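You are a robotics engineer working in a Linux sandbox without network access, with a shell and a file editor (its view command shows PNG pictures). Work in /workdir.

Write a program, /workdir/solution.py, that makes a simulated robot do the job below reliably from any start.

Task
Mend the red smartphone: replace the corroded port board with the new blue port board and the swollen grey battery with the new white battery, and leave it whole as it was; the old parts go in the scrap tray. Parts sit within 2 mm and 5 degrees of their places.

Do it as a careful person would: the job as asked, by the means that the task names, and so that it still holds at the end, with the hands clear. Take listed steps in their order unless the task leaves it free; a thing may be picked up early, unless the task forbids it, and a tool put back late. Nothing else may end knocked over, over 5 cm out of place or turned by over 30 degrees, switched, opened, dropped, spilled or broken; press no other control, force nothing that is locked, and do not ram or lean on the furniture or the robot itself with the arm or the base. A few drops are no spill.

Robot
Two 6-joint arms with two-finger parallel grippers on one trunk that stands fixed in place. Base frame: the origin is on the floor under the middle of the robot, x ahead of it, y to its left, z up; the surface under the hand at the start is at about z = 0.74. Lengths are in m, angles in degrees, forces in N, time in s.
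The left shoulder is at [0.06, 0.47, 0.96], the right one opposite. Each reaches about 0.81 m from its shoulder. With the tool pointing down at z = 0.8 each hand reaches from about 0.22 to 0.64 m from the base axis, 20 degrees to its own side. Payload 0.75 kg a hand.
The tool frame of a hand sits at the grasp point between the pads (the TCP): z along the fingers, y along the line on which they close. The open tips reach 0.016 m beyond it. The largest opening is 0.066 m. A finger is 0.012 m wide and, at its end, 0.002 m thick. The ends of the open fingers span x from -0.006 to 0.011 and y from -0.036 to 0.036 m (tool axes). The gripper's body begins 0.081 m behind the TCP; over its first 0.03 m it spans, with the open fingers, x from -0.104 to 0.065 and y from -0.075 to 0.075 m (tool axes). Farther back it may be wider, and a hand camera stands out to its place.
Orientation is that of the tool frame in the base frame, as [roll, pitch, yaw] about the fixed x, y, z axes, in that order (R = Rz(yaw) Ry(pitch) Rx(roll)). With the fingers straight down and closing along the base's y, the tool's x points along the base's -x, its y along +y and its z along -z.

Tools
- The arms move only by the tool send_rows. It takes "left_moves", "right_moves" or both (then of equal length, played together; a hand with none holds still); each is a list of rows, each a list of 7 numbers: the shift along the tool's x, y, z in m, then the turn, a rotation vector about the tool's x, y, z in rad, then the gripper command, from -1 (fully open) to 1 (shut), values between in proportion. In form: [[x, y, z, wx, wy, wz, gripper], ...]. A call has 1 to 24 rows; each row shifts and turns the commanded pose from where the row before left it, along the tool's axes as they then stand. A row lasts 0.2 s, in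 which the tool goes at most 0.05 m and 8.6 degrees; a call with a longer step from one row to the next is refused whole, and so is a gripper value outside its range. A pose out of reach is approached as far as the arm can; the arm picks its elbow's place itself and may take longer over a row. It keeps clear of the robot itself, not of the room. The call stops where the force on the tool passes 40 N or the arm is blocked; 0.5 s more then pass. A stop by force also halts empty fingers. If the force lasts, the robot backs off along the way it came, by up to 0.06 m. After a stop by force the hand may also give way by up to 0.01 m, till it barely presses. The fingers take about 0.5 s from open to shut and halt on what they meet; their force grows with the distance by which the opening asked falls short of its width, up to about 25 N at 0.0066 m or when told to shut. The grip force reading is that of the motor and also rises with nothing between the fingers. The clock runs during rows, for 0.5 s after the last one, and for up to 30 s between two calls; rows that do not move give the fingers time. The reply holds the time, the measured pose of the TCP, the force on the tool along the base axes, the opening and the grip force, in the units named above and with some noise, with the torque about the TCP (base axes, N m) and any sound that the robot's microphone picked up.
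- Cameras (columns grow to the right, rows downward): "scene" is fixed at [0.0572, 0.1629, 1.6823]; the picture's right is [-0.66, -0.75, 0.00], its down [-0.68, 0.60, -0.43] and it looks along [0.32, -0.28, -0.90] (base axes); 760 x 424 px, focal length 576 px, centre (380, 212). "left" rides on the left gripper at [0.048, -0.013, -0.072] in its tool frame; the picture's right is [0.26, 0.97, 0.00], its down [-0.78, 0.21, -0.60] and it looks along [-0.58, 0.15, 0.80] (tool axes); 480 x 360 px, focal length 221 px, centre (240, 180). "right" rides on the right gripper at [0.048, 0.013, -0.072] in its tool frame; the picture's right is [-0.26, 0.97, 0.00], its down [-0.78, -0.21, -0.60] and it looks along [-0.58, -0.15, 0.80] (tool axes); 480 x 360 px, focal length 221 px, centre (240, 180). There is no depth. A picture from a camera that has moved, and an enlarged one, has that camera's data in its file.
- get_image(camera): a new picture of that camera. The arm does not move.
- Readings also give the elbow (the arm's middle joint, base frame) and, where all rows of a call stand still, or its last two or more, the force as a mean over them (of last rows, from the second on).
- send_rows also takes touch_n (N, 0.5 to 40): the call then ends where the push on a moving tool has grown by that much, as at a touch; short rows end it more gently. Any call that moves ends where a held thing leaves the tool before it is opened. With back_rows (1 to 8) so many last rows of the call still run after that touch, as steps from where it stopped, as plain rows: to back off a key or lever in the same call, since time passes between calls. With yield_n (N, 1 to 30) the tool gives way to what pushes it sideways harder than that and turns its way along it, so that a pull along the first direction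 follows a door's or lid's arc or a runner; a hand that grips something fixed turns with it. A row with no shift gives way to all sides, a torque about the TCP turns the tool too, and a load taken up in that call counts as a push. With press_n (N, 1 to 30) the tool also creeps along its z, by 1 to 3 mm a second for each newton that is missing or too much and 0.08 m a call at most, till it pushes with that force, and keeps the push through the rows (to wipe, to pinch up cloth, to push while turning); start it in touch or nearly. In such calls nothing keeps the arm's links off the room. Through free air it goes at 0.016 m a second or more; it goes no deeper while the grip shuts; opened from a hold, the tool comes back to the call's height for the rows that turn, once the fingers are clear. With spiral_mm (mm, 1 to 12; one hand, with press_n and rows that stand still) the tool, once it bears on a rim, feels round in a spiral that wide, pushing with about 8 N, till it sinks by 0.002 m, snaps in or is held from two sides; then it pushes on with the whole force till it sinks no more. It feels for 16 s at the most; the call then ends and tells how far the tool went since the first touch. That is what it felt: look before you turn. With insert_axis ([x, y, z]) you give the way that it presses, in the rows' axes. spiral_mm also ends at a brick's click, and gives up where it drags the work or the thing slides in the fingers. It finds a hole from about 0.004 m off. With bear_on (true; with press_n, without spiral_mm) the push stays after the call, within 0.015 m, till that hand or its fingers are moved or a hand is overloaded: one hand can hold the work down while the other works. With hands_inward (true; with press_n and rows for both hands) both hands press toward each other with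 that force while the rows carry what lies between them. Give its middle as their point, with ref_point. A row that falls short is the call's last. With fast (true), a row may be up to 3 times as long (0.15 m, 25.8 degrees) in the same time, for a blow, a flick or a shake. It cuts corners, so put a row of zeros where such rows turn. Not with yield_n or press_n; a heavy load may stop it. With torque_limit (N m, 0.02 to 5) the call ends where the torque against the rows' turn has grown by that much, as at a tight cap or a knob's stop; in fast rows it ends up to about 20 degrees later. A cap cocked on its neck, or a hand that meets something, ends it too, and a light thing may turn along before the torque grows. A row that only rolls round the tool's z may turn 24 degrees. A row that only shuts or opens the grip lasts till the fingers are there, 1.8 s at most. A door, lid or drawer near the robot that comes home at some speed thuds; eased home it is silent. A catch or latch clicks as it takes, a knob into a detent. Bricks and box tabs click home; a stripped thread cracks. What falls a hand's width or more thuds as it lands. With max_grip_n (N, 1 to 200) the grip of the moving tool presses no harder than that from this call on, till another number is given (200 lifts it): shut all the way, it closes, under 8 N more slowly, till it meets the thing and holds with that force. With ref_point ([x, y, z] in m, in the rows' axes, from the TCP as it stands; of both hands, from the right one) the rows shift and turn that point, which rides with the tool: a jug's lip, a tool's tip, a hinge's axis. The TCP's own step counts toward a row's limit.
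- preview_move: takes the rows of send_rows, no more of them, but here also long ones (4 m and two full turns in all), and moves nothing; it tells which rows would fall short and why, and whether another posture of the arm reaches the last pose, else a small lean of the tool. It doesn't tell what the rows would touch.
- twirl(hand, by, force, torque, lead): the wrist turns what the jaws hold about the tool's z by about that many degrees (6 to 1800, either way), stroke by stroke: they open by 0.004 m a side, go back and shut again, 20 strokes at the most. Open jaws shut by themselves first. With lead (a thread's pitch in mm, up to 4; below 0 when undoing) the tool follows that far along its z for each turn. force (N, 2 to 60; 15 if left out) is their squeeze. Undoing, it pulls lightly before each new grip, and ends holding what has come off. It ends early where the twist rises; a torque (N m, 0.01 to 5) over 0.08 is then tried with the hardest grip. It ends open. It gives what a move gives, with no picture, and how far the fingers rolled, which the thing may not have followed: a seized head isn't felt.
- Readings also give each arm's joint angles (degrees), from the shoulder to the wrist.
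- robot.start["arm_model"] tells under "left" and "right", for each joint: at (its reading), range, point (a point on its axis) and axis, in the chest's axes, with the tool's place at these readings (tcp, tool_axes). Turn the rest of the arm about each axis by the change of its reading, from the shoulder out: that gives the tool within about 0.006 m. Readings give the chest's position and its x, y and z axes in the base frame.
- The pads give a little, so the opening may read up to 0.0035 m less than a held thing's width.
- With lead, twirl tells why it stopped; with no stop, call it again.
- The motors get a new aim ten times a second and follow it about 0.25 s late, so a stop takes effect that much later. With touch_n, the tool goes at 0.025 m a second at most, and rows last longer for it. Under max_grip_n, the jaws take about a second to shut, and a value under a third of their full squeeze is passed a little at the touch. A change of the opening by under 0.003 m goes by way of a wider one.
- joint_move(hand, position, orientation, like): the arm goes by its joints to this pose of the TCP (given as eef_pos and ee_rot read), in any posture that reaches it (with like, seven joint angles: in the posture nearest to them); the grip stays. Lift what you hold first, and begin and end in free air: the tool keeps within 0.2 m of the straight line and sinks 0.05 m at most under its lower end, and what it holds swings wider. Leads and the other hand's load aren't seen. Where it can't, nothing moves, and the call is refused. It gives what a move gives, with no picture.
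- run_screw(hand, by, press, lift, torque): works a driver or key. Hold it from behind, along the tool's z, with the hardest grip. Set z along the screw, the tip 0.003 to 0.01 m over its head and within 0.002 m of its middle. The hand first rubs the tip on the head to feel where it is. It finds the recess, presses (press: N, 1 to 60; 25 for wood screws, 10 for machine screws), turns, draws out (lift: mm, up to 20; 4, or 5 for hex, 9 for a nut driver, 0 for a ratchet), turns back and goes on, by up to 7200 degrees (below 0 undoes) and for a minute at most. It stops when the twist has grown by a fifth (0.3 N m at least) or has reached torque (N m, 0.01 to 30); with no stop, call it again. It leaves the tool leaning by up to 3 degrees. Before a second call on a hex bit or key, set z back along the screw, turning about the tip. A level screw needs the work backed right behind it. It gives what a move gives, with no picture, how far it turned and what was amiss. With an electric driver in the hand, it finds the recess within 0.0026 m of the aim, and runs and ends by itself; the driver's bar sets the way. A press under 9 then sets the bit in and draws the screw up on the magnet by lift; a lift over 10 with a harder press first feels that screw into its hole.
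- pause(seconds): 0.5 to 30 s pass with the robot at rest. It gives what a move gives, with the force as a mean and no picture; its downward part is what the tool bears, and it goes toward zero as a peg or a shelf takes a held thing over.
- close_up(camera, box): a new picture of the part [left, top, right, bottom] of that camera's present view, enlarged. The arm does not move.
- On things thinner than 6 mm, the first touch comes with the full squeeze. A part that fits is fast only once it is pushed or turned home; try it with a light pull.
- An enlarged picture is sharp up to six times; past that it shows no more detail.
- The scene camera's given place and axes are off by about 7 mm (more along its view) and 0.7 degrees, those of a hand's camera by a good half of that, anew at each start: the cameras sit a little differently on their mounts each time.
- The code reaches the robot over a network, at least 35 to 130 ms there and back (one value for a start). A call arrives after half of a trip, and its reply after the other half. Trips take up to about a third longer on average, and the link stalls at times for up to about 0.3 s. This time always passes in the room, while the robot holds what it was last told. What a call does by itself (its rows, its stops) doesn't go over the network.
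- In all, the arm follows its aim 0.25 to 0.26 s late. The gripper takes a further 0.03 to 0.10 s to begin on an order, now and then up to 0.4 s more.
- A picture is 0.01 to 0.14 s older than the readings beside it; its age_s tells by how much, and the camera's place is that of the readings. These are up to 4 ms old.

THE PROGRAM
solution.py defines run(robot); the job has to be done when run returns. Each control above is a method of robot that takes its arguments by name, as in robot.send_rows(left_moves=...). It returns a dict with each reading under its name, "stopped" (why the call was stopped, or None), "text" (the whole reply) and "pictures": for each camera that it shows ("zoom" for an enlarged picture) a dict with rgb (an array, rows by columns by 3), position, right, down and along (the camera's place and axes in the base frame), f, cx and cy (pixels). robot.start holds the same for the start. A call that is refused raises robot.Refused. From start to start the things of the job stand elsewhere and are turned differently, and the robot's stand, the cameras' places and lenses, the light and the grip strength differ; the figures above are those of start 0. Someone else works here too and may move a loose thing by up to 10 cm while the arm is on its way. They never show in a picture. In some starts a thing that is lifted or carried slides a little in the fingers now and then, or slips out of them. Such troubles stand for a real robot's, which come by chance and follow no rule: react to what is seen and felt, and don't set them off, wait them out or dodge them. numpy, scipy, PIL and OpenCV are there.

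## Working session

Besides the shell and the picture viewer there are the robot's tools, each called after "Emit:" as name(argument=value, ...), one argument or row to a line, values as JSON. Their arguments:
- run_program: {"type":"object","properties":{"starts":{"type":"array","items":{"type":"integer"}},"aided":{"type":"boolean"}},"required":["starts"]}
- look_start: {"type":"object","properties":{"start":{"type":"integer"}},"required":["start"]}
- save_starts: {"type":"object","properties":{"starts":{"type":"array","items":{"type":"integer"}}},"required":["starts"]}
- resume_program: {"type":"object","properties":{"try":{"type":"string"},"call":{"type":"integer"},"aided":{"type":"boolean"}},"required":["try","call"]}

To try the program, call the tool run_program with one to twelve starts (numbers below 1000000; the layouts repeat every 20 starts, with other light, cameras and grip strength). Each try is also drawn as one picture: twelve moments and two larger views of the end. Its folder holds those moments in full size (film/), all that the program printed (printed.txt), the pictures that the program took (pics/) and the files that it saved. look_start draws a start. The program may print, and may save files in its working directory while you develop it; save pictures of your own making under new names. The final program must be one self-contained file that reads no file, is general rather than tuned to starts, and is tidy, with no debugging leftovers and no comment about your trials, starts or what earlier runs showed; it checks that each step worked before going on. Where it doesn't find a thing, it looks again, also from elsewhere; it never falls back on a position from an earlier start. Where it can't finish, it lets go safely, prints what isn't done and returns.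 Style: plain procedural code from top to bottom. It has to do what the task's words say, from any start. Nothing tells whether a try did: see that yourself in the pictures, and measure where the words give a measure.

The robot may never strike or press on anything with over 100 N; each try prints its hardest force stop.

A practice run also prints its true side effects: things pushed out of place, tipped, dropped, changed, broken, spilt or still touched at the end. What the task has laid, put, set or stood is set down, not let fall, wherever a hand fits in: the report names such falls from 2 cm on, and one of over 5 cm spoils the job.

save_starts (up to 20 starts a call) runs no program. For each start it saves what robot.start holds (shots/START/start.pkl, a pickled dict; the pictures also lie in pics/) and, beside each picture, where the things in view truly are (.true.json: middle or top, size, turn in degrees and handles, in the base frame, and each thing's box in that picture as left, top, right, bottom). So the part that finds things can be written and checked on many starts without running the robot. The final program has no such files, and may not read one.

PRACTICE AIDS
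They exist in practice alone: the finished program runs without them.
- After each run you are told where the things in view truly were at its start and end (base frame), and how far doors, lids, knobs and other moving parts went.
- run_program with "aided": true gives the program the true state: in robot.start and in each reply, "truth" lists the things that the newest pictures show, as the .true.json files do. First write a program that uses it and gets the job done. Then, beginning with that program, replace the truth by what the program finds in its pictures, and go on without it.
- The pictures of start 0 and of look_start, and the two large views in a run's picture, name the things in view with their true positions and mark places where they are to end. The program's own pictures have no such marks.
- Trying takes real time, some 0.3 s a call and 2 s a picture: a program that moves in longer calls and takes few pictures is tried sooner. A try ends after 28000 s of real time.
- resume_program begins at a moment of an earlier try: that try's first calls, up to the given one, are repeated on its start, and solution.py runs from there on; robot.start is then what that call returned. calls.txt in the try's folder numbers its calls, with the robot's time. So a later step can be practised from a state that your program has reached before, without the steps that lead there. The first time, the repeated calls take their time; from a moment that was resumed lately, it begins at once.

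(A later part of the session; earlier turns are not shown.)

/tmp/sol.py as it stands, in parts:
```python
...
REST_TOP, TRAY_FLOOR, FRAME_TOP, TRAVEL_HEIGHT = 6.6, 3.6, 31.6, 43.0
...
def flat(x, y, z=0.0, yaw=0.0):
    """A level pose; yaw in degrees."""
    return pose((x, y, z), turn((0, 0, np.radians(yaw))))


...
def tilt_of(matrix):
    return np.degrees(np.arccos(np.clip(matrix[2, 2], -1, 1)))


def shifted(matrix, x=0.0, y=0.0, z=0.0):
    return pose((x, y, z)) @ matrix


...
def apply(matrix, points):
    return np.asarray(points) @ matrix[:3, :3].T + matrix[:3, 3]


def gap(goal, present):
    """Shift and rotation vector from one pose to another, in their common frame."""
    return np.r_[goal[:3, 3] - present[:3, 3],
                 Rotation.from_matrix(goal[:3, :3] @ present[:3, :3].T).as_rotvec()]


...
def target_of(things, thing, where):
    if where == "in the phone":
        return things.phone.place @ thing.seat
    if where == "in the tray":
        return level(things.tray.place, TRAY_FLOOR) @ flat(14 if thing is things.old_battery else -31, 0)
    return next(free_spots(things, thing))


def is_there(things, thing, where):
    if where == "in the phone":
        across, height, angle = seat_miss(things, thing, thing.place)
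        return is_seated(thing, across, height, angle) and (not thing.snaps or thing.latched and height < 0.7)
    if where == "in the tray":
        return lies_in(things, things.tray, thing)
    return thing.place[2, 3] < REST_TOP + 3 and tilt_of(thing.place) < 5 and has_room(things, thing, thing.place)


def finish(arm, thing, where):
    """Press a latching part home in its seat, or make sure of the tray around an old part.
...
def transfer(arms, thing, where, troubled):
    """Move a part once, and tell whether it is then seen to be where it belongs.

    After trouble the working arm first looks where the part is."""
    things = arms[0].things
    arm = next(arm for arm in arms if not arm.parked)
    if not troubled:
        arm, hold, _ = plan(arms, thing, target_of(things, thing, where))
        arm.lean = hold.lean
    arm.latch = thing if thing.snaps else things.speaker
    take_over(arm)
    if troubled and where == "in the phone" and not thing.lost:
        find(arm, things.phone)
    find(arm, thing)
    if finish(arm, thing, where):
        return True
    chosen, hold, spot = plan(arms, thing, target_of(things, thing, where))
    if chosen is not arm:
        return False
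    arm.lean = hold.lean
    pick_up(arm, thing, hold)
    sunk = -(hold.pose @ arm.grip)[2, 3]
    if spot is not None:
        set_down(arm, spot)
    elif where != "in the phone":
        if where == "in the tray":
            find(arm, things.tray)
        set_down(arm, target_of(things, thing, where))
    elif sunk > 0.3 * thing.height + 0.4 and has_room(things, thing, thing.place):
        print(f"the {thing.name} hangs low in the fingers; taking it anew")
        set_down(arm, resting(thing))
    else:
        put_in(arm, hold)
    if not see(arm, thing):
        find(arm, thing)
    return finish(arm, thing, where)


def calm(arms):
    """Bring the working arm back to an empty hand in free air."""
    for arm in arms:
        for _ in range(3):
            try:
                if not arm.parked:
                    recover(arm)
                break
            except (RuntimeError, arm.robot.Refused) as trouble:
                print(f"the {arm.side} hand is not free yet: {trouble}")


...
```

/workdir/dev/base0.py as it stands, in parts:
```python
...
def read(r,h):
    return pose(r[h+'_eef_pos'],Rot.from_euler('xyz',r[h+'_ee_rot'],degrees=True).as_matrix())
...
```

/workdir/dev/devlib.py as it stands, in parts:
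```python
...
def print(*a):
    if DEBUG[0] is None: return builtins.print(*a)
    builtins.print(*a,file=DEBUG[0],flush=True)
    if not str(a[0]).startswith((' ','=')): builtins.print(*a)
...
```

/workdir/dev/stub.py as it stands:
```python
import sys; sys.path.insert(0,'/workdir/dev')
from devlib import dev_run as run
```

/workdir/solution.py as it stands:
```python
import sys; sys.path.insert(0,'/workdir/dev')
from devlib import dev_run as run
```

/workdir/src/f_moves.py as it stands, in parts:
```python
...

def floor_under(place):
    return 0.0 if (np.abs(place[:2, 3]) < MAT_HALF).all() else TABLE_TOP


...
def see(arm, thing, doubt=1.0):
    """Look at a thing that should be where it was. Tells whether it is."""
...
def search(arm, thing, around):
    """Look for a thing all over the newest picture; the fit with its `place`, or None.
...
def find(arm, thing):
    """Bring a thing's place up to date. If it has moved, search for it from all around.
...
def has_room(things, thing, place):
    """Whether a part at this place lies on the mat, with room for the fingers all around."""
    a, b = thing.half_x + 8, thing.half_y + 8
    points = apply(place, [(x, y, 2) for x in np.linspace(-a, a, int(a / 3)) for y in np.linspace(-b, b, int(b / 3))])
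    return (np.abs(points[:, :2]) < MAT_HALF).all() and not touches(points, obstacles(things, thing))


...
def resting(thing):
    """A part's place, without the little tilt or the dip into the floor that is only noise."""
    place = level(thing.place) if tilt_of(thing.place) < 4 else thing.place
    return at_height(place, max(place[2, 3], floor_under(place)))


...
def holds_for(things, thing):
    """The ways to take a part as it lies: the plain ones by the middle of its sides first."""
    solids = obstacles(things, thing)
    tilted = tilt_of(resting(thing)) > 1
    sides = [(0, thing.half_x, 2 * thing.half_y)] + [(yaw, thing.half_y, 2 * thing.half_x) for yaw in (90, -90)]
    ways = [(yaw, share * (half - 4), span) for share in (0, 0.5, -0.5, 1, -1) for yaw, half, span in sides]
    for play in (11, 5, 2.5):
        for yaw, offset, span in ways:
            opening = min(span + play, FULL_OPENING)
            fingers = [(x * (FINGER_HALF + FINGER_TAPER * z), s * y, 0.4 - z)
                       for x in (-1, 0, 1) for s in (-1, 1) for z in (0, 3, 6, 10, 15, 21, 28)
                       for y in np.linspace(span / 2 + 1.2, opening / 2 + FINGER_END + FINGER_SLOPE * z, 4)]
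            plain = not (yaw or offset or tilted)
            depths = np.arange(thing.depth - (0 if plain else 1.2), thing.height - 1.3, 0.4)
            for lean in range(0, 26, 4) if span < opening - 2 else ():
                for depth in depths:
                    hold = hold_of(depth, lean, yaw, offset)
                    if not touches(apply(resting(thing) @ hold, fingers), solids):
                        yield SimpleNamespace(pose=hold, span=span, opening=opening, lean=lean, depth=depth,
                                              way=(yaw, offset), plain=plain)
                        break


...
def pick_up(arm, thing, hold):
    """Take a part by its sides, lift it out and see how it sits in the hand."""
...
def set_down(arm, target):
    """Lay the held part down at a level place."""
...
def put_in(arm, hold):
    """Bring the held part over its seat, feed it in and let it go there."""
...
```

```bash
cd /workdir; cat src/c_vision.py src/d_locate.py
```

```text
# ---------------------------------------------------------------- pictures and edges

def camera_pose(picture):
    axes = np.c_[picture["right"], picture["down"], picture["along"]]
    return pose(np.array(picture["position"]) * 1000, Rotation.from_matrix(axes).as_matrix())


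def as_view(picture):
    return SimpleNamespace(rgb=np.asarray(picture["rgb"], np.float32), f=picture["f"],
                           centre=np.array([picture["cx"], picture["cy"]]) - 0.5, pose=camera_pose(picture))


def take_picture(arm):
    reply = arm.robot.get_image(camera=arm.side)
    listen(arm, reply)
    arm.lens = as_view(reply["pictures"][arm.side])
    return arm.lens


def zoom(arm, points, margin=8):
    """An enlarged picture that holds these points, given in the camera's frame."""
    size = np.array(arm.lens.rgb.shape[1::-1])
    pixels = np.clip(project(arm.lens, points), 0, size)
    low, high = pixels.min(0) - margin, pixels.max(0) + margin
    extent = np.array([4, 3]) * int(np.clip(np.ceil(max((high - low) / [4, 3])), 20, size[0] // 4))
    corner = np.clip(np.round((low + high - extent) / 2), 0, size - extent).astype(int)
    box = [int(v) for v in (*corner, *(corner + extent))]
    reply = arm.robot.close_up(camera=arm.side, box=box)
    listen(arm, reply)
    return as_view(reply["pictures"]["zoom"])


def project(view, points):
    return points[..., :2] / np.maximum(points[..., 2:], 1e-3) * view.f + view.centre


def rays(view, pixels):
    slopes = (np.asarray(pixels, float) - view.centre) / view.f
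    return np.concatenate([slopes, np.ones(slopes.shape[:-1] + (1,))], -1)


def edge(start, end, inward, tint, spacing=2.0):
    """Samples of a straight edge: rows of point, tangent, inward direction and tint.

    The tint weighs red, green and blue so that the sum rises toward the inside."""
    start, end = np.array(start, float), np.array(end, float)
    length = np.linalg.norm(end - start)
    count = max(1, round(length / spacing))
    points = start + (np.arange(count)[:, None] + 0.5) / count * (end - start)
    return np.c_[points, np.tile(np.r_[(end - start) / length, inward, tint], (count, 1))]


def rectangle(x, y, z, half_x, half_y, tint, corner=1.0, spacing=2.0, sides="FNLR"):
    """The far, near, left and right edges of a level rectangle, short of its corners."""
    a, b = half_x - corner, half_y - corner
    ends = {"F": ((half_x, -b), (half_x, b), (-1, 0, 0)), "N": ((-half_x, -b), (-half_x, b), (1, 0, 0)),
            "L": ((-a, half_y), (a, half_y), (0, -1, 0)), "R": ((-a, -half_y), (a, -half_y), (0, 1, 0))}
    return np.vstack([edge((x + p[0], y + p[1], z), (x + q[0], y + q[1], z), inward, tint, spacing)
                      for p, q, inward in (ends[side] for side in sides)])


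def circle(x, y, z, radius, tint, count=16):
    angles = np.arange(count) * 2 * np.pi / count
    out = np.c_[np.cos(angles), np.sin(angles), np.zeros(count)]
    return np.c_[out * radius + (x, y, z), np.cross((0, 0, 1), out), -out, np.tile(tint, (count, 1))]


def placed(matrix, edges):
    rotation = matrix[:3, :3].T
    return np.c_[apply(matrix, edges[:, :3]), edges[:, 3:6] @ rotation, edges[:, 6:9] @ rotation, edges[:, 9:]]


def box(matrix, low, high):
    """A solid as rows of planes (normal, offset), inside where normal . point <= offset."""
    return moved_solid(matrix, np.c_[np.vstack([np.eye(3), -np.eye(3)]), np.r_[high, -np.array(low)]])


def moved_solid(matrix, planes):
    normals = planes[:, :3] @ matrix[:3, :3].T
    return np.c_[normals, planes[:, 3] + normals @ matrix[:3, 3]]


def finger_solids(arm, margin=0.8):
    """Both fingers in the camera's frame."""
    half = arm.width / 2
    return [moved_solid(arm.tip, np.array([
        [0, 0, 1, margin], [0, 0, -1, 62], [0, -s, 0, margin - half],
        [0, s, FINGER_SLOPE, half + FINGER_END + margin],
        [1, 0, FINGER_TAPER, FINGER_HALF + margin], [-1, 0, FINGER_TAPER, FINGER_HALF + margin]]))
        for s in (-1, 1)]


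def hidden(points, solids):
    """Which points the solids hide; all in the camera's frame."""
    result = np.zeros(len(points), bool)
    for planes in solids:
        along = points @ planes[:, :3].T
        share = planes[:, 3] / np.where(np.abs(along) < 1e-9, 1e-9, along)
        enter = np.where(along < 0, share, 0).max(1)
        leave = np.where(along >= 0, share, np.inf).min(1)
        result |= (enter < leave) & (enter < 1)
    return result


def in_view(view, points, border=4):
    pixels = project(view, points)
    size = np.array(view.rgb.shape[1::-1])
    return (points[:, 2] > 20) & (pixels > border).all(1) & (pixels < size - border).all(1)


def is_mat(rgb):
    red, green, blue = rgb[..., 0], rgb[..., 1], rgb[..., 2]
    return (blue > 1.2 * red) & (green > 1.08 * red) & (green > 0.62 * blue) & (blue > 30)


def find_edges(view, edges, reach):
    """Search up to `reach` mm across each edge sample (camera frame).

    Returns which samples were found, and for each the normal of the plane
    through the camera and the edge as seen."""
    pixels = project(view, edges[:, :3])
    along = project(view, edges[:, :3] + 0.05 * edges[:, 3:6]) - pixels
    along /= np.linalg.norm(along, axis=1, keepdims=True) + 1e-12
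    across = np.c_[along[:, 1], -along[:, 0]]
    inward = project(view, edges[:, :3] + 0.05 * edges[:, 6:9]) - pixels
    across *= np.where((inward * across).sum(1, keepdims=True) < 0, -1, 1)
    scale = view.f / edges[:, 2]
    limit = np.clip(reach * scale, 1.5, 60)
    gap_px = int(max(2, round(np.median(scale))))
    half = int(limit.max()) + 2 * gap_px + 4
    steps = np.arange(-half, half + 1)
    grid = (pixels[:, None, None] + across[:, None, None] * steps[None, :, None, None]
            + along[:, None, None] * np.arange(-2, 3)[None, None, :, None])
    grid = grid.reshape(len(edges), -1, 2).astype(np.float32)
    profile = cv2.remap(view.rgb, grid[..., 0], grid[..., 1], cv2.INTER_LINEAR, borderMode=cv2.BORDER_REPLICATE)
    profile = profile.reshape(len(edges), len(steps), 5, 3).mean(2)

    level = gaussian_filter1d(profile.max(2), 3.0, axis=1) + 15
    response = 2.5 * gaussian_filter1d((profile * edges[:, None, 9:]).sum(2), 1.0, axis=1, order=1) / level
    lines = ~edges[:, 9:].any(1)
    if lines.any():
        smooth = gaussian_filter1d(profile[lines], max(0.6, gap_px / 4), axis=1)
        light = smooth @ np.array([0.6, 0.4, 0])
        one, other = np.roll(light, gap_px, 1), np.roll(light, -gap_px, 1)
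        rise = light - (one + other) / 2
        plain = (is_mat(np.roll(smooth, gap_px + 1, 1)) & is_mat(np.roll(smooth, -gap_px - 1, 1))
                 & (np.abs(one - other) < 1.2 * rise))
        plain |= np.roll(plain, 1, 1) | np.roll(plain, -1, 1)
        response[lines] = np.where(plain, 3 * rise / (one + other + 20), 0)

    peak = np.zeros(response.shape, bool)
    peak[:, 1:-1] = (response[:, 1:-1] >= response[:, :-2]) & (response[:, 1:-1] > response[:, 2:])
    offset = steps / limit[:, None]
    score = np.where(peak & (np.abs(offset) <= 1) & (response > 0.055), response * np.exp(-offset ** 2), 0)
    best = np.clip(score.argmax(1), 1, len(steps) - 2)
    a, b, c = (response[np.arange(len(edges)), best + k] for k in (-1, 0, 1))
    seen = pixels + across * (steps[best] + 0.5 * (a - c) / np.minimum(a - 2 * b + c, -1e-9))[:, None]
    normals = np.cross(rays(view, seen), rays(view, seen + along))
    return score.max(1) > 0, normals / np.linalg.norm(normals, axis=1, keepdims=True)


def fit(views, edges, guess, spread, reaches, solids=(), start=None):
    """Fit a rigid model's pose (model to camera) to its edges in pictures from one place.

    `spread` is the covariance of the guess, as a twist in the model's frame."""
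    firmness = inv(spread)
    matrix = guess if start is None else start
    for reach in reaches:
        model = placed(matrix, edges)
        clear = ~hidden(model[:, :3], solids)
        index, normals, sigma, tried = [], [], [], []
        for view in views:
            chosen = np.flatnonzero(clear & in_view(view, model[:, :3]))
            if len(chosen):
                found, planes = find_edges(view, model[chosen], reach)
                index.append(chosen[found])
                normals.append(planes[found])
                sigma.append(np.hypot(0.2 * model[chosen[found], 2] / view.f, 0.05))
                tried += list(chosen)
        if sum(map(len, index)) < 6:
            return SimpleNamespace(pose=matrix, good=0, share=0.0)
        index, normals, sigma = np.concatenate(index), np.vstack(normals), np.concatenate(sigma)
        points = edges[index, :3]
        loose = np.hypot(sigma, reach / 8) if reach > reaches[-1] else sigma
        for _ in range(4):
            miss = (apply(matrix, points) * normals).sum(1)
            local = normals @ matrix[:3, :3]
            jacobian = np.c_[local, np.cross(points, local)]
            weight = 0.25 / loose ** 2 / (1 + (miss / loose / 2) ** 2) ** 1.5
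            information = jacobian.T @ (jacobian * weight[:, None])
            pull = jacobian.T @ (weight * miss) + firmness @ untwist(inv(guess) @ matrix)
            matrix = matrix @ twist(-np.linalg.solve(information + firmness, pull))
    good = np.abs((apply(matrix, points) * normals).sum(1)) < 3 * sigma
    return SimpleNamespace(pose=matrix, good=int(good.sum()), share=good.sum() / len(tried),
                           information=information, edges=edges[index[good]], tried=edges[tried])


def spread_of(shift, angle):
    """Covariance of a twist from deviations in mm and degrees, one value or three each."""
    return np.diag(np.r_[np.ones(3) * shift, np.radians(np.ones(3) * angle)] ** 2)
# ---------------------------------------------------------------- where the hand is

def mat_edges():
    lines = [rectangle(x, y, 0, a, b, LINE, corner=4, spacing=3) for x, y, a, b in OUTLINES]
    return np.vstack(lines + [rectangle(0, 0, 0, *MAT_HALF, BLUER, corner=10, spacing=10)])


def finger_edges(width):
    edges = []
    for s in (-1, 1):
        y, half, rise = s * width / 2, FINGER_HALF, 14.0
        wide = half + FINGER_TAPER * rise
        edges += [edge((half - 0.5, y, 0), (0.5 - half, y, 0), (0, s, -1), DARKER, 0.7),
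                  edge((half, y + s * FINGER_END, 0),
                       (wide, y + s * (FINGER_END + FINGER_SLOPE * rise), -rise), (-1, 0, 0), DARKER, 1.0),
                  edge((-half, y, 0), (-wide, y, -rise), (1, 0, 0), DARKER, 1.0)]
    return np.vstack(edges)


def calibrate_fingers(arm):
    """Measure where the fingertips are in the hand camera's frame."""
    edges = finger_edges(arm.width)
    spread = spread_of(4, 0.4)
    view = take_picture(arm)
    starts = [arm.tip @ pose((x, y, 0)) for x in (-4, 0, 4) for y in (-4, 0, 4)]
    rough = max((fit([view], edges, arm.tip, spread, [4, 3, 2, 1], start=s) for s in starts),
                key=lambda result: result.good)
    views = [zoom(arm, apply(rough.pose, half[:, :3]), 5) for half in np.split(edges, 2)]
    fine = fit(views, edges, arm.tip, spread, [1, 0.6, 0.4], start=rough.pose)
    if fine.share > 0.6:
        arm.tip = fine.pose
    return fine.share > 0.6


def mat_in_camera(arm):
    """The mat's expected pose in the camera's frame, and how that depends on the calibration."""
    expected = inv(camera_at(arm, arm.q))
    columns = [untwist(inv(expected) @ inv(camera_at(arm, arm.q, arm.errors + step))) / 1e-4
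               for step in np.eye(18) * 1e-4]
    return expected, np.transpose(columns)


def search_mat(view, expected, spread, solids):
    """Find the mat's lines when the camera may point several degrees off."""
    light = cv2.GaussianBlur(view.rgb, (0, 0), 0.7) @ np.array([0.6, 0.4, 0], np.float32)
    ridge = (light - cv2.morphologyEx(light, cv2.MORPH_OPEN, np.ones((5, 5)))) / (light + 10)
    blue = cv2.erode(is_mat(cv2.blur(view.rgb, (7, 7))).astype(np.uint8), np.ones((3, 3)))
    distance = cv2.distanceTransform(((ridge < 0.05) | (blue == 0)).astype(np.uint8), cv2.DIST_L2, 3)
    nearness = np.pad(np.exp(-np.minimum(distance / 4, 9) ** 2), 1)
    edges = mat_edges()
    points = apply(expected, edges[~edges[:, 9:].any(1), :3][::2])
    wide, narrow = np.arange(-10, 10.1), np.arange(-10, 10.1, 2)
    turns = np.radians(np.stack(np.meshgrid(wide, wide, narrow), -1).reshape(-1, 3))
    rotations = Rotation.from_rotvec(turns).as_matrix()
    pixels = np.round(project(view, np.einsum("nij,kj->nki", rotations, points))) + 1
    pixels = np.clip(pixels, 0, np.array(nearness.shape[::-1]) - 1).astype(int)
    score = nearness[pixels[..., 1], pixels[..., 0]].sum(1)
    results = []
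    for _ in range(6):
        best = score.argmax()
        score[np.linalg.norm(turns - turns[best], axis=1) < 0.05] = 0
        results.append(fit([view], edges, expected, spread, [12, 8, 5, 3, 2], solids,
                           start=pose(rotation=rotations[best]) @ expected))
    return max(results, key=lambda result: result.good)


def locate(arm):
    """Look at the mat and bring the arm's calibration up to date. Tells whether that worked."""
    views = [take_picture(arm)]
    travel = np.linalg.norm(arm.q - arm.fixed_at)
    drift = np.r_[np.ones(6) * (0.0002 + 0.006 * travel), np.ones(3) * (0.1 + 1.5 * travel), np.zeros(9)]
    spread = arm.spread + np.diag(drift ** 2)
    expected, jacobian = mat_in_camera(arm)
    likely = jacobian @ spread @ jacobian.T + spread_of(0.3, 0.05)
    solids = occluders(arm)
    found = fit(views, mat_edges(), expected, 4 * likely, [6, 4, 2.5, 1.5, 1.2], solids)
    if found.share < 0.75:
        rough = search_mat(views[0], expected, 4 * likely + spread_of(3, 1), solids)
        again = fit(views, mat_edges(), expected, 4 * likely, [2.5, 1.5, 1.2], solids, start=rough.pose)
        found = again if again.good > 1.1 * found.good else found
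    arm.found = found
    if found.good < 25 or found.share < 0.6:
        return False
    noise = inv(found.information + inv(spread_of(100, 30))) + spread_of(0.02, 0.005)
    before = arm.errors
    for _ in range(3):
        expected, jacobian = mat_in_camera(arm)
        gain = spread @ jacobian.T @ inv(jacobian @ spread @ jacobian.T + noise)
        arm.errors = before + gain @ (untwist(inv(expected) @ found.pose) + jacobian @ (arm.errors - before))
    arm.spread = (np.eye(18) - gain @ jacobian) @ spread
    arm.fixed_at = arm.q
    return True
```

```bash
cd /workdir; sed -n 60,90p runs/030_start79/debug.txt; python3 - <<'E'
import glob,re
rows=[]
for f in sorted(glob.glob('runs/0[12-3]*_start*/debug.txt')):
    L=open(f).read().split('\n')
    cur=None
    for l in L:
        if l.startswith('== '): cur=l
        if l.startswith('  picked') and cur and 'speaker bar aside' in cur:
            rows.append((f.split('/')[1],l))
import numpy as np
z=[]
for r,l in rows:
    v=[float(x) for x in re.search(r'\[(.*?)\]',l).group(1).split()]
    z.append(v[2])
print(len(z)); print(np.round(np.sort(z),2))
print([ (r,l) for (r,l),a in zip(rows,z) if a<0.1])
E
```

```text
  bear c117 -1.5
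   l59 c120 left False 18 1.0 jump [0. 0. 0.] tip [ 47.15 214.5   23.27]
   m60 c121 swollen battery  True 107 0.94 [ 48.28 215.27   3.34   0.02  -0.37   0.07] like 0.90
   l61 c124 left False 23 1.0 jump [0. 0. 0.] tip [ 19.22 215.13  45.94]
   m62 c125 scrap tray  True 98 0.99 [ 34.64 215.61  -0.02  -0.09   0.25   0.08] 
=> c125 True [-0.36 -0.36 -0.26  0.02 -0.37 -0.01]
== c125 speaker bar aside
   m64 c127 phone  True 273 1.0 [-0.28 -0.24  0.01 -0.18  0.14  0.39] 
   m65 c128 speaker bar  True 84 1.0 [-47.43  -0.48  27.76   0.05   0.42   0.33] 
  hold c128 left lean 4 open 63 way (0, 0) True [0.   0.   0.55]
   m67 c131 phone  True 259 0.99 [-0.2  -0.22  0.03 -0.12  0.23  0.44] 
   m68 c132 speaker bar  True 84 1.0 [-47.39  -0.58  27.91   0.12   0.44   0.39] like 0.98
  !c137 ['heard: pop']
   m70 c141 speaker bar HELD True 84 1.0 [-47.65   0.32  42.37   0.53   0.66   0.18] 
  picked c141 [-0.98 -0.23 -0.16] 51.2
   m73 c146 speaker bar HELD True 84 1.0 [-69.33 108.8   15.56  -0.15  -0.01  -0.02] 
  bear c151 -1.5
   m75 c155 speaker bar  True 84 1.0 [-68.64 108.12   9.64  -0.21   0.43  -0.  ] like 0.92
=> c155 False [ 1.36 -1.88  2.34 -0.21  0.42  0.  ]
== c155 speaker bar aside
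   m77 c158 speaker bar  True 84 1.0 [-68.35 108.72   9.46  -0.05   0.5    0.04] like 0.83
=> c158 True [ 1.65 -1.28  2.16 -0.05  0.5   0.04]
== c158 corroded port board in the tray
   m79 c160 phone  True 265 1.0 [-0.3  -0.04  0.06 -0.07  0.16  0.2 ] 
   m80 c160 corroded port board  False 16 0.12 [-42.26   3.48  23.47   0.2   -0.11   3.07] 
   m82 c161 phone  True 265 1.0 [-0.29 -0.05  0.06 -0.06  0.15  0.2 ] 
the corroded port board is not where it was; searching
   m84 c163 corroded port board  False 0 0.0 [-47.63  -0.19   3.    -0.     0.     0.2 ] 
   m86 c166 corroded port board  False 6 0.46 [-76.87 -23.64   2.99   0.03   1.76  -0.99] 
   m88 c169 corroded port board  False 3 0.19 [-26.32  39.95   1.25   3.18  -1.06 -81.33] 
   m90 c172 corroded port board  False 9 0.16 [ 65.76 153.42   4.1   -3.94  -1.36 -83.69] 
73
[-0.37 -0.29 -0.28 -0.28 -0.26 -0.26 -0.22 -0.17 -0.16 -0.1  -0.09 -0.09
 -0.03 -0.02  0.03  0.03  0.03  0.07  0.08  0.11  0.13  0.14  0.18  0.19
  0.2   0.23  0.27  0.28  0.28  0.3   0.31  0.31  0.31  0.33  0.35  0.35
  0.35  0.35  0.35  0.36  0.38  0.4   0.42  0.45  0.46  0.47  0.5   0.5
  0.51  0.51  0.52  0.54  0.54  0.56  0.58  0.59  0.59  0.63  0.66  0.68
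  0.71  0.8   0.8   0.81  0.87  0.96  1.07  1.08  1.1   1.45  1.59  1.71
  2.06]
[('017_start39', '  picked c138 [ 0.44 -0.18 -0.22] 50.8'), ('017_start46', '  picked c212 [0.03 0.22 0.07] 51.1'), ('018_start36', '  picked c215 [ 0.24 -0.15 -0.28] 51.2'), ('018_start49', '  picked c186 [-0.39  0.25 -0.1 ] 51.0'), ('018_start50', '  picked c244 [ 0.88  0.26 -0.09] 50.8'), ('019_start58', '  picked c117 [ 0.14 -0.19  0.03] 50.7'), ('019_start60', '  picked c115 [ 0.19 -0.16 -0.26] 50.9'), ('023_start56', '  picked c119 [-1.   -0.15 -0.26] 50.8'), ('023_start62', '  picked c119 [-0.3  -0.19 -0.28] 51.0'), ('023_start67', '  picked c163 [-0.07 -0.21 -0.29] 50.9'), ('025_start66', '  picked c143 [ 0.02  0.17 -0.09] 51.0'), ('025_start70', '  picked c149 [-0.04  0.32  0.03] 50.9'), ('025_start79', '  picked c135 [-0.92 -0.2  -0.17] 51.1'), ('025_start89', '  picked c154 [-0.25  0.24 -0.37] 50.8'), ('026_start63', '  picked c131 [ 0.12 -0.08  0.03] 50.8'), ('027_start79', '  picked c136 [-1.25 -0.21  0.08] 50.9'), ('029_start63', '  picked c268 [-0.88 -0.09 -0.02] 50.7'), ('030_start64', '  picked c129 [ 0.34 -0.21 -0.03] 50.9'), ('030_start79', '  picked c141 [-0.98 -0.23 -0.16] 51.2')]
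```

```bash
cd /workdir; python3 - <<'E'
import glob,re,numpy as np
out=[]
for f in sorted(glob.glob('runs/0[12-3]*_start*/debug.txt')):
    L=open(f).read().split('\n')
    cur=None;picked=False
    for l in L:
        if l.startswith('== '): cur=l;picked=False
        if l.startswith('  picked'): picked=True
        if l.startswith('=> ') and cur and 'speaker bar aside' in cur and picked:
            v=[float(x) for x in re.search(r'\[(.*?)\]',l).group(1).split()]
            out.append((v[2],f.split('/')[1],l))
out.sort()
print(np.round([o[0] for o in out],2))
for o in out[:3]+out[-5:]: print(o)
E
```

```text
[-1.17 -0.68 -0.63 -0.59 -0.58 -0.58 -0.57 -0.56 -0.53 -0.52 -0.52 -0.51
 -0.5  -0.49 -0.48 -0.48 -0.48 -0.47 -0.47 -0.44 -0.43 -0.42 -0.42 -0.41
 -0.4  -0.39 -0.39 -0.39 -0.37 -0.36 -0.36 -0.36 -0.35 -0.35 -0.35 -0.34
 -0.34 -0.34 -0.34 -0.34 -0.31 -0.3  -0.3  -0.29 -0.29 -0.28 -0.28 -0.28
 -0.27 -0.26 -0.25 -0.24 -0.22 -0.2  -0.17 -0.14 -0.14 -0.03 -0.03 -0.02
  0.01  0.32  2.34]
(-1.17, '018_start41', '=> c218 True [ 0.05 -1.36 -1.17  0.11 -0.13 -0.23]')
(-0.68, '026_start64', '=> c157 True [-0.48 -0.38 -0.68 -0.05  0.68  0.33]')
(-0.63, '025_start64', '=> c131 True [-0.64  0.43 -0.63 -0.16  0.61  0.25]')
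(-0.03, '019_start69', '=> c159 True [ 0.65 -0.5  -0.03 -0.02  0.34  0.05]')
(-0.02, '017_start34', '=> c130 True [-0.21  1.08 -0.02 -0.34 -0.1   0.15]')
(0.01, '017_start46', '=> c224 True [-0.37 -0.68  0.01  0.64  0.04  0.1 ]')
(0.32, '017_start39', '=> c150 True [-0.52 -0.79  0.32 -0.81 -0.36  0.33]')
(2.34, '030_start79', '=> c155 False [ 1.36 -1.88  2.34 -0.21  0.42  0.  ]')
```

```bash
cd /workdir; cp -r src dev/src_030; python3 - <<'E'
import re
p='src/f_moves.py';s=open(p).read()
s=s.replace('''def floor_under(place):''','''def board_under(things, thing):
    """The board on which the speaker bar lies, if any."""
    boards = (things.old_board, things.new_board) if thing is things.speaker else ()
    return next((board for board in boards if np.linalg.norm(gap(board.place, thing.place)[:3]) < 6), None)


def floor_under(place):''')
s=s.replace('''    points = apply(place, [(x, y, 2) for x in np.linspace(-a, a, int(a / 3)) for y in np.linspace(-b, b, int(b / 3))])
''','''    points = apply(place, [(x, y, 1.5) for x in np.linspace(-a, a, int(a / 3)) for y in np.linspace(-b, b, int(b / 3))])
''')
s=s.replace('''    tilted = tilt_of(resting(thing)) > 1
    sides''','''    tilted = tilt_of(resting(thing)) > 1
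    stacked = board_under(things, thing) is not None
    sides''')
s=s.replace('''            depths = np.arange(thing.depth - (0 if plain else 1.2), thing.height - 1.3, 0.4)
''','''            depths = np.arange(thing.depth + (0.5 if stacked else 0 if plain else -1.2), thing.height - 1.3, 0.4)
''')
open(p,'w').write(s)
p='src/g_job.py';s=open(p).read()
s=s.replace('''    return thing.place[2, 3] < REST_TOP + 3 and tilt_of(thing.place) < 5 and has_room(things, thing, thing.place)
''','''    return (thing.place[2, 3] < REST_TOP + 3 and tilt_of(thing.place) < 5
            and has_room(things, thing, thing.place) and not board_under(things, thing))
''')
old=s[s.index("    arm.lean = hold.lean\n    pick_up(arm, thing, hold)"):s.index("def calm(arms)")]
new='''    arm.lean = hold.lean
    board = board_under(things, thing)
    pick_up(arm, thing, hold)
    if where == "in the tray" and spot is None:
        find(arm, things.tray)
    if where != "in the phone" and spot is None:
        spot = target_of(things, thing, where)
    hangs_low = -(hold.pose @ arm.grip)[2, 3] > 0.3 * thing.height + 0.4
    if spot is None and hangs_low and has_room(things, thing, thing.place):
        print(f"the {thing.name} hangs low in the fingers; taking it anew")
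        spot = resting(thing)
    if spot is None:
        put_in(arm, hold)
    else:
        set_down(arm, spot)
    if not see(arm, thing):
        find(arm, thing)
    if board and spot is not None and 1.5 < gap(thing.place, spot)[2] < 4 and tilt_of(thing.place) < 5:
        print(f"the {board.name} came along under the {thing.name}")
        board.place = thing.place @ flat(0, 0, -3)
    return finish(arm, thing, where)


'''
s=s.replace(old,new)
open(p,'w').write(s)
E
python3 dev/build.py /tmp/sol.py; diff dev/src_030/g_job.py src/g_job.py; diff dev/src_030/f_moves.py src/f_moves.py
```

```text
1509 lines
17c17,18
<     return thing.place[2, 3] < REST_TOP + 3 and tilt_of(thing.place) < 5 and has_room(things, thing, thing.place)
---
>     return (thing.place[2, 3] < REST_TOP + 3 and tilt_of(thing.place) < 5
>             and has_room(things, thing, thing.place) and not board_under(things, thing))
80a82
>     board = board_under(things, thing)
82,89c84,89
<     sunk = -(hold.pose @ arm.grip)[2, 3]
<     if spot is not None:
<         set_down(arm, spot)
<     elif where != "in the phone":
<         if where == "in the tray":
<             find(arm, things.tray)
<         set_down(arm, target_of(things, thing, where))
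<     elif sunk > 0.3 * thing.height + 0.4 and has_room(things, thing, thing.place):
---
>     if where == "in the tray" and spot is None:
>         find(arm, things.tray)
>     if where != "in the phone" and spot is None:
>         spot = target_of(things, thing, where)
>     hangs_low = -(hold.pose @ arm.grip)[2, 3] > 0.3 * thing.height + 0.4
>     if spot is None and hangs_low and has_room(things, thing, thing.place):
91,92c91,92
<         set_down(arm, resting(thing))
<     else:
---
>         spot = resting(thing)
>     if spot is None:
93a94,95
>     else:
>         set_down(arm, spot)
95a98,100
>     if board and spot is not None and 1.5 < gap(thing.place, spot)[2] < 4 and tilt_of(thing.place) < 5:
>         print(f"the {board.name} came along under the {thing.name}")
>         board.place = thing.place @ flat(0, 0, -3)
104a105,110
> def board_under(things, thing):
>     """The board on which the speaker bar lies, if any."""
>     boards = (things.old_board, things.new_board) if thing is things.speaker else ()
>     return next((board for board in boards if np.linalg.norm(gap(board.place, thing.place)[:3]) < 6), None)
> 
> 
244c250
<     points = apply(place, [(x, y, 2) for x in np.linspace(-a, a, int(a / 3)) for y in np.linspace(-b, b, int(b / 3))])
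---
>     points = apply(place, [(x, y, 1.5) for x in np.linspace(-a, a, int(a / 3)) for y in np.linspace(-b, b, int(b / 3))])
269a276
>     stacked = board_under(things, thing) is not None
279c286
<             depths = np.arange(thing.depth - (0 if plain else 1.2), thing.height - 1.3, 0.4)
---
>             depths = np.arange(thing.depth + (0.5 if stacked else 0 if plain else -1.2), thing.height - 1.3, 0.4)
```

```bash
cd /workdir; echo 0 > dev/drop.txt; echo 0 > dev/fool.txt; echo 1.3 > dev/deep.txt; cat >> dev/devlib.py <<'E'
DEEP=[float(open('/workdir/dev/deep.txt').read())];_pick2=pick_up
def pick_up(arm,thing,hold):
    if DEEP[0] and thing is arm.things.speaker:
        hold.pose=shifted(hold.pose,z=-DEEP[0]);print('TEST DEEP');_pick2(arm,thing,hold);DEEP[0]=0
    else: _pick2(arm,thing,hold)
E
cp dev/stub.py solution.py
```

```text
(no output)
```

Emit:
run_program(
  starts=[79,60,56,89],
)

```text
start 79: the program ran to its end; ended at 466 s after 494 calls; force stops 0; side effects: none; picture: runs/031_start79/film.png
truly, at the start (base frame, m): new blue port board middle [0.408, -0.125, 0.756], turned -90.0 degrees; new white battery middle [0.518, -0.125, 0.757], turned -90.0 degrees; red back cover middle [0.463, 0.0, 0.776], turned -90.0 degrees; scrap tray top [0.498, 0.215, 0.752], turned -90.0 degrees; scrap tray middle [0.498, 0.215, 0.757], turned -90.0 degrees; clamped phone middle [0.463, 0.0, 0.764], turned -90.0 degrees; blue work board middle [0.463, 0.0, 0.747], turned -90.0 degrees
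truly, at the end (base frame, m): new blue port board middle [0.408, -0.125, 0.756], turned -90.0 degrees; new white battery middle [0.518, -0.125, 0.757], turned -90.0 degrees; black speaker bar middle [0.362, 0.109, 0.75], turned -90.0 degrees; red back cover middle [0.463, -0.235, 0.753], turned -90.0 degrees; corroded port board middle [0.394, 0.106, 0.756], turned -90.0 degrees; swollen grey battery middle [0.511, 0.214, 0.754], turned -90.0 degrees; scrap tray top [0.498, 0.215, 0.752], turned -90.0 degrees; scrap tray middle [0.498, 0.215, 0.757], turned -90.0 degrees; clamped phone middle [0.463, 0.0, 0.764], turned -90.0 degrees; blue work board middle [0.463, 0.0, 0.747], turned -90.0 degrees
TEST DEEP
the corroded port board came along under the speaker bar
trouble with the speaker bar: the fingers did not close squarely on the speaker bar
trouble with the speaker bar: the fingers did not close squarely on the speaker bar
trouble with the speaker bar: the fingers did not close squarely on the speaker bar
trouble with the speaker bar: the fingers did not close squarely on the speaker bar
trouble with the speaker bar: the fingers did not close squarely on the speaker bar
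not done: the speaker bar is not aside
not done: the corroded port board is not in the tray
not done: the new port board is not in the phone
not done: the speaker bar is not in the phone
not done: the new battery is not in the phone
not done: the back cover is not in the phone

start 60: the program ran to its end; ended at 415 s after 425 calls; force stops 0; side effects: none; picture: runs/031_start60/film.png
truly, at the start (base frame, m): new blue port board middle [0.308, -0.125, 0.756], turned -90.0 degrees; new white battery middle [0.418, -0.125, 0.757], turned -90.0 degrees; red back cover middle [0.363, 0.0, 0.776], turned -90.0 degrees; scrap tray top [0.398, 0.215, 0.752], turned -90.0 degrees; clamped phone middle [0.363, 0.0, 0.764], turned -90.0 degrees; blue work board middle [0.363, 0.0, 0.747], turned -90.0 degrees; scrap tray middle [0.398, 0.215, 0.757], turned -90.0 degrees; repair leaflet middle [0.653, -0.074, 0.873], turned -87.0 degrees
truly, at the end (base frame, m): new blue port board middle [0.316, 0.001, 0.774], turned -90.0 degrees; black speaker bar middle [0.316, 0.0, 0.778], turned -90.0 degrees; red back cover middle [0.363, 0.0, 0.776], turned -90.0 degrees; corroded port board middle [0.368, 0.217, 0.753], turned -90.0 degrees; swollen grey battery middle [0.413, 0.215, 0.754], turned -90.0 degrees; scrap tray top [0.399, 0.216, 0.752], turned -90.0 degrees; scrap tray middle [0.399, 0.216, 0.757], turned -90.0 degrees; clamped phone middle [0.363, 0.0, 0.764], turned -90.0 degrees; blue work board middle [0.363, 0.0, 0.747], turned -90.0 degrees
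TEST DEEP
the corroded port board came along under the speaker bar
the phone is mended and the old parts are in the scrap tray

start 56: the program ran to its end; ended at 388 s after 432 calls; force stops 0; side effects: none; picture: runs/031_start56/film.png
truly, at the start (base frame, m): new blue port board middle [0.308, -0.175, 0.756], turned -90.0 degrees; new white battery middle [0.418, -0.175, 0.757], turned -90.0 degrees; red back cover middle [0.363, -0.05, 0.776], turned -90.0 degrees; scrap tray top [0.398, 0.165, 0.752], turned -90.0 degrees; scrap tray middle [0.398, 0.165, 0.757], turned -90.0 degrees; clamped phone middle [0.363, -0.05, 0.764], turned -90.0 degrees; blue work board middle [0.363, -0.05, 0.747], turned -90.0 degrees; repair leaflet middle [0.636, 0.032, 0.873], turned -97.0 degrees
truly, at the end (base frame, m): red back cover middle [0.363, -0.05, 0.776], turned -90.0 degrees; corroded port board middle [0.367, 0.164, 0.753], turned -90.0 degrees; swollen grey battery middle [0.413, 0.163, 0.754], turned -90.0 degrees; scrap tray top [0.398, 0.165, 0.752], turned -90.0 degrees; scrap tray middle [0.398, 0.165, 0.757], turned -90.0 degrees; clamped phone middle [0.363, -0.05, 0.764], turned -90.0 degrees; blue work board middle [0.363, -0.05, 0.747], turned -90.0 degrees
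TEST DEEP
the corroded port board came along under the speaker bar
the new battery hangs low in the fingers; taking it anew
the phone is mended and the old parts are in the scrap tray

start 89: the program ran to its end; ended at 458 s after 456 calls; force stops 0; side effects: none; picture: runs/031_start89/film.png
truly, at the start (base frame, m): new blue port board middle [0.358, -0.225, 0.756], turned -90.0 degrees; new white battery middle [0.468, -0.225, 0.757], turned -90.0 degrees; red back cover middle [0.413, -0.1, 0.776], turned -90.0 degrees; scrap tray top [0.448, 0.115, 0.752], turned -90.0 degrees; clamped phone middle [0.413, -0.1, 0.764], turned -90.0 degrees; scrap tray middle [0.448, 0.115, 0.757], turned -90.0 degrees; blue work board middle [0.413, -0.1, 0.747], turned -90.0 degrees; repair leaflet middle [0.674, -0.16, 0.873], turned -91.0 degrees
truly, at the end (base frame, m): red back cover middle [0.413, -0.1, 0.776], turned -90.0 degrees; corroded port board middle [0.419, 0.113, 0.753], turned -90.0 degrees; swollen grey battery middle [0.462, 0.114, 0.754], turned -90.0 degrees; scrap tray top [0.448, 0.115, 0.752], turned -90.0 degrees; clamped phone middle [0.413, -0.1, 0.764], turned -90.0 degrees; blue work board middle [0.413, -0.1, 0.747], turned -90.0 degrees; scrap tray middle [0.448, 0.115, 0.757], turned -90.0 degrees
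TEST DEEP
the corroded port board came along under the speaker bar
the phone is mended and the old parts are in the scrap tray
```

```bash
cd /workdir; sed -n '/== c12[0-9] speaker/,$p' runs/031_start79/debug.txt | grep -v "^   l" | head -120
```

```text
(no output)
```

```bash
cd /workdir; sed -n '/speaker bar aside/,$p' runs/031_start79/debug.txt | head -150
```

```text
== c105 speaker bar aside
   m42 c107 phone  True 271 1.0 [-0.08  0.36  0.08 -0.17  0.24  0.11] 
   m43 c108 speaker bar  True 84 1.0 [-47.21   0.34  27.8    0.05   0.46   0.05] 
TEST DEEP
  hold c108 left lean 4 open 63 way (0, 0) True [ 0.    0.   -0.25]
   m45 c111 phone  True 256 0.99 [-0.03  0.35  0.06 -0.11  0.26  0.05] 
   m46 c112 speaker bar  True 84 1.0 [-47.17   0.26  27.91   0.12   0.49   0.09] like 0.97
  !c117 ['heard: pop']
   m48 c121 speaker bar HELD True 84 1.0 [-46.19  -0.82  44.28  -0.38   0.32  -0.09] 
  picked c121 [ 0.76 -0.22 -0.44] 51.2
   m51 c126 speaker bar HELD True 84 1.0 [-71.51 111.25  12.94   0.34   0.06  -0.1 ] 
  bear c131 -1.5
   m53 c135 speaker bar  True 84 1.0 [-68.82 108.     9.75  -0.14   0.48   0.04] like 0.90
the corroded port board came along under the speaker bar
=> c135 False [31.18 -2.    9.75 -0.14  0.48  0.04]
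== c135 speaker bar aside
   m55 c138 speaker bar  True 84 1.0 [-68.75 107.9    9.56  -0.11   0.56   0.09] like 0.92
  hold c138 left lean 0 open 63 way (0, 0) True [0.  0.  0.7]
   m57 c142 speaker bar  True 84 1.0 [-68.79 107.91   9.86  -0.02   0.54   0.14] like 0.92
   m59 c148 speaker bar HELD True 84 1.0 [-67.93 107.23  24.27   0.04   0.49   0.06] 
  picked c148 [-0.4  -0.22  0.09] 51.1
   m62 c154 speaker bar HELD True 84 1.0 [-98.68 108.71   8.21   0.1   -0.09  -0.08] 
  bear c157 -1.5
   m64 c161 speaker bar  True 84 1.0 [-99.12 108.67  -1.47   0.04   0.29   0.11] like 0.92
=> c161 False [ 0.88 -1.33 -1.47  0.04  0.29  0.11]
== c161 speaker bar aside
   m66 c164 speaker bar  True 84 1.0 [-99.04 108.3   -2.23  -0.07   0.4    0.18] like 0.90
  hold c164 left lean 0 open 63 way (0, 0) True [0.  0.  0.6]
   m68 c168 speaker bar  True 84 1.0 [-99.22 107.9   -1.55   0.02   0.22   0.2 ] like 0.89
   m70 c175 speaker bar HELD True 84 1.0 [-99.94 107.19  14.63   0.43   0.33   0.13] 
  picked c175 [ 0.39 -0.21  1.36] 50.9
   m72 c178 speaker bar HELD True 84 1.0 [-98.61 109.57   8.03  -0.18  -0.19   0.3 ] 
  bear c181 -1.5
   m74 c185 speaker bar  True 84 1.0 [-100.31  108.67   -2.35   -0.21    0.2    -0.18] like 0.91
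=> c185 False [-0.31 -1.33 -2.35 -0.21  0.2  -0.18]
== c185 speaker bar aside
   m76 c188 speaker bar  True 84 1.0 [-100.09  108.56   -3.01   -0.18    0.25   -0.11] like 0.89
  hold c188 left lean 0 open 63 way (0, 0) True [0.  0.  0.6]
   m78 c192 speaker bar  True 84 1.0 [-100.36  108.68   -2.33    0.04    0.13   -0.05] like 0.90
   m80 c202 speaker bar HELD True 84 1.0 [-100.69  109.51   14.32    0.05    0.07   -0.08] 
  picked c202 [-0.43 -0.2   2.03] 50.8
   m82 c205 speaker bar HELD True 84 1.0 [-99.33 109.14   8.37  -0.3   -0.37  -0.11] 
  bear c208 -1.5
   m84 c212 speaker bar  True 84 1.0 [-100.44  110.01   -2.57   -0.14    0.13   -0.05] like 0.92
=> c212 False [-0.44  0.01 -2.57 -0.14  0.13 -0.05]
== c212 speaker bar aside
   m86 c215 speaker bar  True 84 1.0 [-100.54  109.97   -3.21   -0.12    0.18   -0.03] like 0.90
  hold c215 left lean 0 open 63 way (0, 0) True [0.  0.  0.6]
   m88 c219 speaker bar  True 84 1.0 [-100.37  109.92   -2.47    0.02    0.04    0.03] like 0.91
  bear c225 -1.5
trouble with the speaker bar: the fingers did not close squarely on the speaker bar
== c229 speaker bar aside
   m90 c232 speaker bar  True 84 1.0 [-100.61  109.     -3.21   -0.08    0.2    -0.43] like 0.90
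  hold c232 left lean 0 open 63 way (0, 0) True [0.  0.  0.6]
   m92 c236 speaker bar  True 84 1.0 [-100.62  109.23   -2.5     0.04    0.06   -0.33] like 0.90
   m94 c244 speaker bar HELD True 84 1.0 [-100.77  109.94   14.75   -0.32   -0.08   -0.63] 
  picked c244 [-0.56 -0.2   2.17] 50.9
   m96 c247 speaker bar HELD True 84 1.0 [-100.78  110.25    6.65   -0.      0.1    -0.42] 
  bear c250 -1.5
   m98 c254 speaker bar  True 84 1.0 [-99.63 109.24  -2.75  -0.17   0.07  -0.62] like 0.90
=> c254 False [ 0.37 -0.76 -2.75 -0.16  0.07 -0.62]
== c254 speaker bar aside
   m100 c257 speaker bar  True 84 1.0 [-99.71 109.16  -3.38  -0.12   0.16  -0.61] like 0.90
  hold c257 left lean 0 open 63 way (0, 0) True [0.  0.  0.6]
   m102 c261 speaker bar  True 84 1.0 [-99.56 109.21  -2.57   0.06   0.02  -0.54] like 0.91
   m104 c273 speaker bar HELD True 84 1.0 [-100.17  109.79   13.58   -0.04    0.11   -0.53] 
  picked c273 [ 0.19 -0.2   1.78] 51.1
   m106 c276 speaker bar HELD True 84 1.0 [-99.17 109.88   7.28   0.11  -0.13  -0.09] 
  bear c279 -1.5
   m108 c283 speaker bar  True 84 1.0 [-99.72 109.38  -2.8   -0.23   0.09  -0.27] like 0.90
=> c283 False [ 0.28 -0.62 -2.8  -0.23  0.09 -0.27]
== c283 speaker bar aside
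   m110 c286 speaker bar  True 84 1.0 [-99.75 109.33  -3.32  -0.09   0.08  -0.23] like 0.90
  hold c286 left lean 0 open 63 way (0, 0) True [0.  0.  0.6]
   m112 c290 speaker bar  True 84 1.0 [-99.64 109.35  -2.55   0.08   0.02  -0.16] like 0.91
  bear c296 -1.5
trouble with the speaker bar: the fingers did not close squarely on the speaker bar
== c300 speaker bar aside
   m114 c303 speaker bar  True 84 1.0 [-99.99 105.49  -3.08  -0.09   0.24  -0.09] like 0.91
  hold c303 left lean 0 open 63 way (0, 0) True [0.  0.  0.6]
   m117 c309 speaker bar  True 84 1.0 [-99.8  105.72  -2.51  -0.01   0.01  -0.04] like 0.91
   m119 c321 speaker bar HELD True 84 1.0 [-99.81 106.32  13.16   0.19   0.01  -0.07] 
  picked c321 [-0.39 -0.2   1.85] 51.0
   m121 c324 speaker bar HELD True 84 1.0 [-98.64 108.34   7.04   0.01  -0.16   0.12] 
  bear c328 -1.5
   m123 c332 speaker bar  True 84 1.0 [-100.04  109.56   -2.75   -0.07    0.05    0.09] like 0.91
=> c332 False [-0.04 -0.44 -2.75 -0.07  0.05  0.09]
== c332 speaker bar aside
   m126 c338 speaker bar  True 84 1.0 [-100.13  109.58   -3.37   -0.09    0.07    0.08] like 0.90
   m127 c338 speaker bar  True 84 1.0 [-100.13  109.58   -3.37   -0.09    0.07    0.08] like 0.90
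  hold c338 left lean 0 open 63 way (0, 0) True [0.  0.  0.6]
   m129 c342 speaker bar  True 84 1.0 [-100.03  109.56   -2.54    0.1     0.01    0.16] like 0.91
  bear c348 -1.5
trouble with the speaker bar: the fingers did not close squarely on the speaker bar
== c352 speaker bar aside
   m131 c355 speaker bar  True 84 1.0 [-99.98 108.55  -3.3   -0.34   0.26  -0.92] like 0.89
  hold c355 left lean 0 open 63 way (0, 0) True [0.  0.  0.6]
   m133 c359 speaker bar  True 84 1.0 [-99.7  108.43  -2.57   0.    -0.01  -0.8 ] like 0.91
  bear c365 -1.5
trouble with the speaker bar: the fingers did not close squarely on the speaker bar
== c369 speaker bar aside
   m135 c372 speaker bar  True 84 1.0 [-99.93 108.62  -3.22  -0.28   0.27  -0.94] like 0.90
  hold c372 left lean 0 open 63 way (0, 0) True [0.  0.  0.6]
   m137 c376 speaker bar  True 84 1.0 [-99.74 108.61  -2.6   -0.03   0.03  -0.85] like 0.91
   m139 c388 speaker bar HELD True 84 1.0 [-99.1  108.31  15.28  -0.29  -0.21  -0.92] 
  picked c388 [ 0.06 -0.2   2.12] 50.9
   m141 c391 speaker bar HELD True 84 1.0 [-99.51 110.3    8.41  -0.08  -0.45  -0.04] 
  bear c394 -1.5
   m143 c398 speaker bar  True 84 1.0 [-100.52  110.44   -2.69   -0.09    0.1     0.07] like 0.91
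=> c398 False [-0.52  0.44 -2.69 -0.09  0.1   0.07]
== c398 speaker bar aside
   m145 c401 speaker bar  True 84 1.0 [-100.54  110.36   -3.25   -0.07    0.14    0.07] like 0.90
  hold c401 left lean 0 open 63 way (0, 0) True [0.  0.  0.6]
   m147 c405 speaker bar  True 84 1.0 [-100.3   110.28   -2.29    0.08   -0.05    0.14] like 0.88
  bear c409 -1.5
trouble with the speaker bar: the fingers did not close squarely on the speaker bar
== c413 speaker bar aside
   m149 c416 speaker bar  True 84 1.0 [-100.25  104.34   -3.24   -0.31    0.27    0.11] like 0.91
  hold c416 left lean 0 open 63 way (0, 0) True [0.  0.  0.6]
   m151 c420 speaker bar  True 84 1.0 [-100.06  104.5    -2.5    -0.      0.02    0.19] like 0.92
   m153 c428 speaker bar HELD True 84 1.0 [-99.31 104.    12.45  -0.15  -0.19   0.13] 
  picked c428 [-0.57 -0.2   2.53] 51.0
   m156 c434 speaker bar HELD True 84 1.0 [-100.76  109.51    9.44   -0.08   -0.28   -0.06] 
  bear c437 -1.5
   m158 c441 speaker bar  True 84 1.0 [-100.53  110.31   -2.85   -0.04    0.05   -0.08] like 0.91
=> c441 False [-0.53  0.31 -2.85 -0.04  0.05 -0.08]
== c441 speaker bar aside
   m160 c444 speaker bar  True 84 1.0 [-100.75  110.02   -3.74   -0.13    0.06   -0.07] like 0.88
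  hold c444 left lean 0 open 63 way (0, 0) True [0.  0.  0.6]
   m162 c448 speaker bar  True 84 1.0 [-100.45  110.24   -2.64    0.11   -0.05    0.01] like 0.91
   m164 c457 speaker bar HELD True 84 1.0 [-99.54 110.28  16.14  -0.    -0.37  -0.12] 
  picked c457 [-0.36 -0.2   1.87] 50.6
   m166 c460 speaker bar HELD True 84 1.0 [-101.3   110.33    7.5     0.18    0.25   -0.03] 
  bear c464 -1.5
   m168 c468 speaker bar  True 84 1.0 [-100.01  109.18   -2.76   -0.11    0.08   -0.03] like 0.90
=> c468 False [-0.01 -0.82 -2.76 -0.11  0.08 -0.03]
== c468 speaker bar aside
   m170 c471 speaker bar  True 84 1.0 [-100.06  109.14   -3.23   -0.1     0.14    0.  ] like 0.90
  hold c471 left lean 0 open 63 way (0, 0) True [0.  0.  0.6]
   m172 c475 speaker bar  True 84 1.0 [-99.66 108.81  -2.53  -0.05  -0.1    0.07] like 0.89
   m174 c482 speaker bar HELD True 84 1.0 [-98.76 106.62  15.65  -0.14  -0.06  -0.04] 
  picked c482 [ 0.51 -0.21  0.91] 51.1
   m176 c485 speaker bar HELD True 84 1.0 [-98.57 108.34   8.72  -0.19  -0.19   0.03] 
  bear c488 -1.5
   m178 c492 speaker bar  True 84 1.0 [-99.14 109.06  -2.62  -0.19   0.14  -0.06] like 0.90
=> c492 False [ 0.86 -0.94 -2.62 -0.19  0.14 -0.06]
not done: the speaker bar is not aside
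not done: the corroded port board is not in the tray
not done: the new port board is not in the phone
not done: the speaker bar is not in the phone
```

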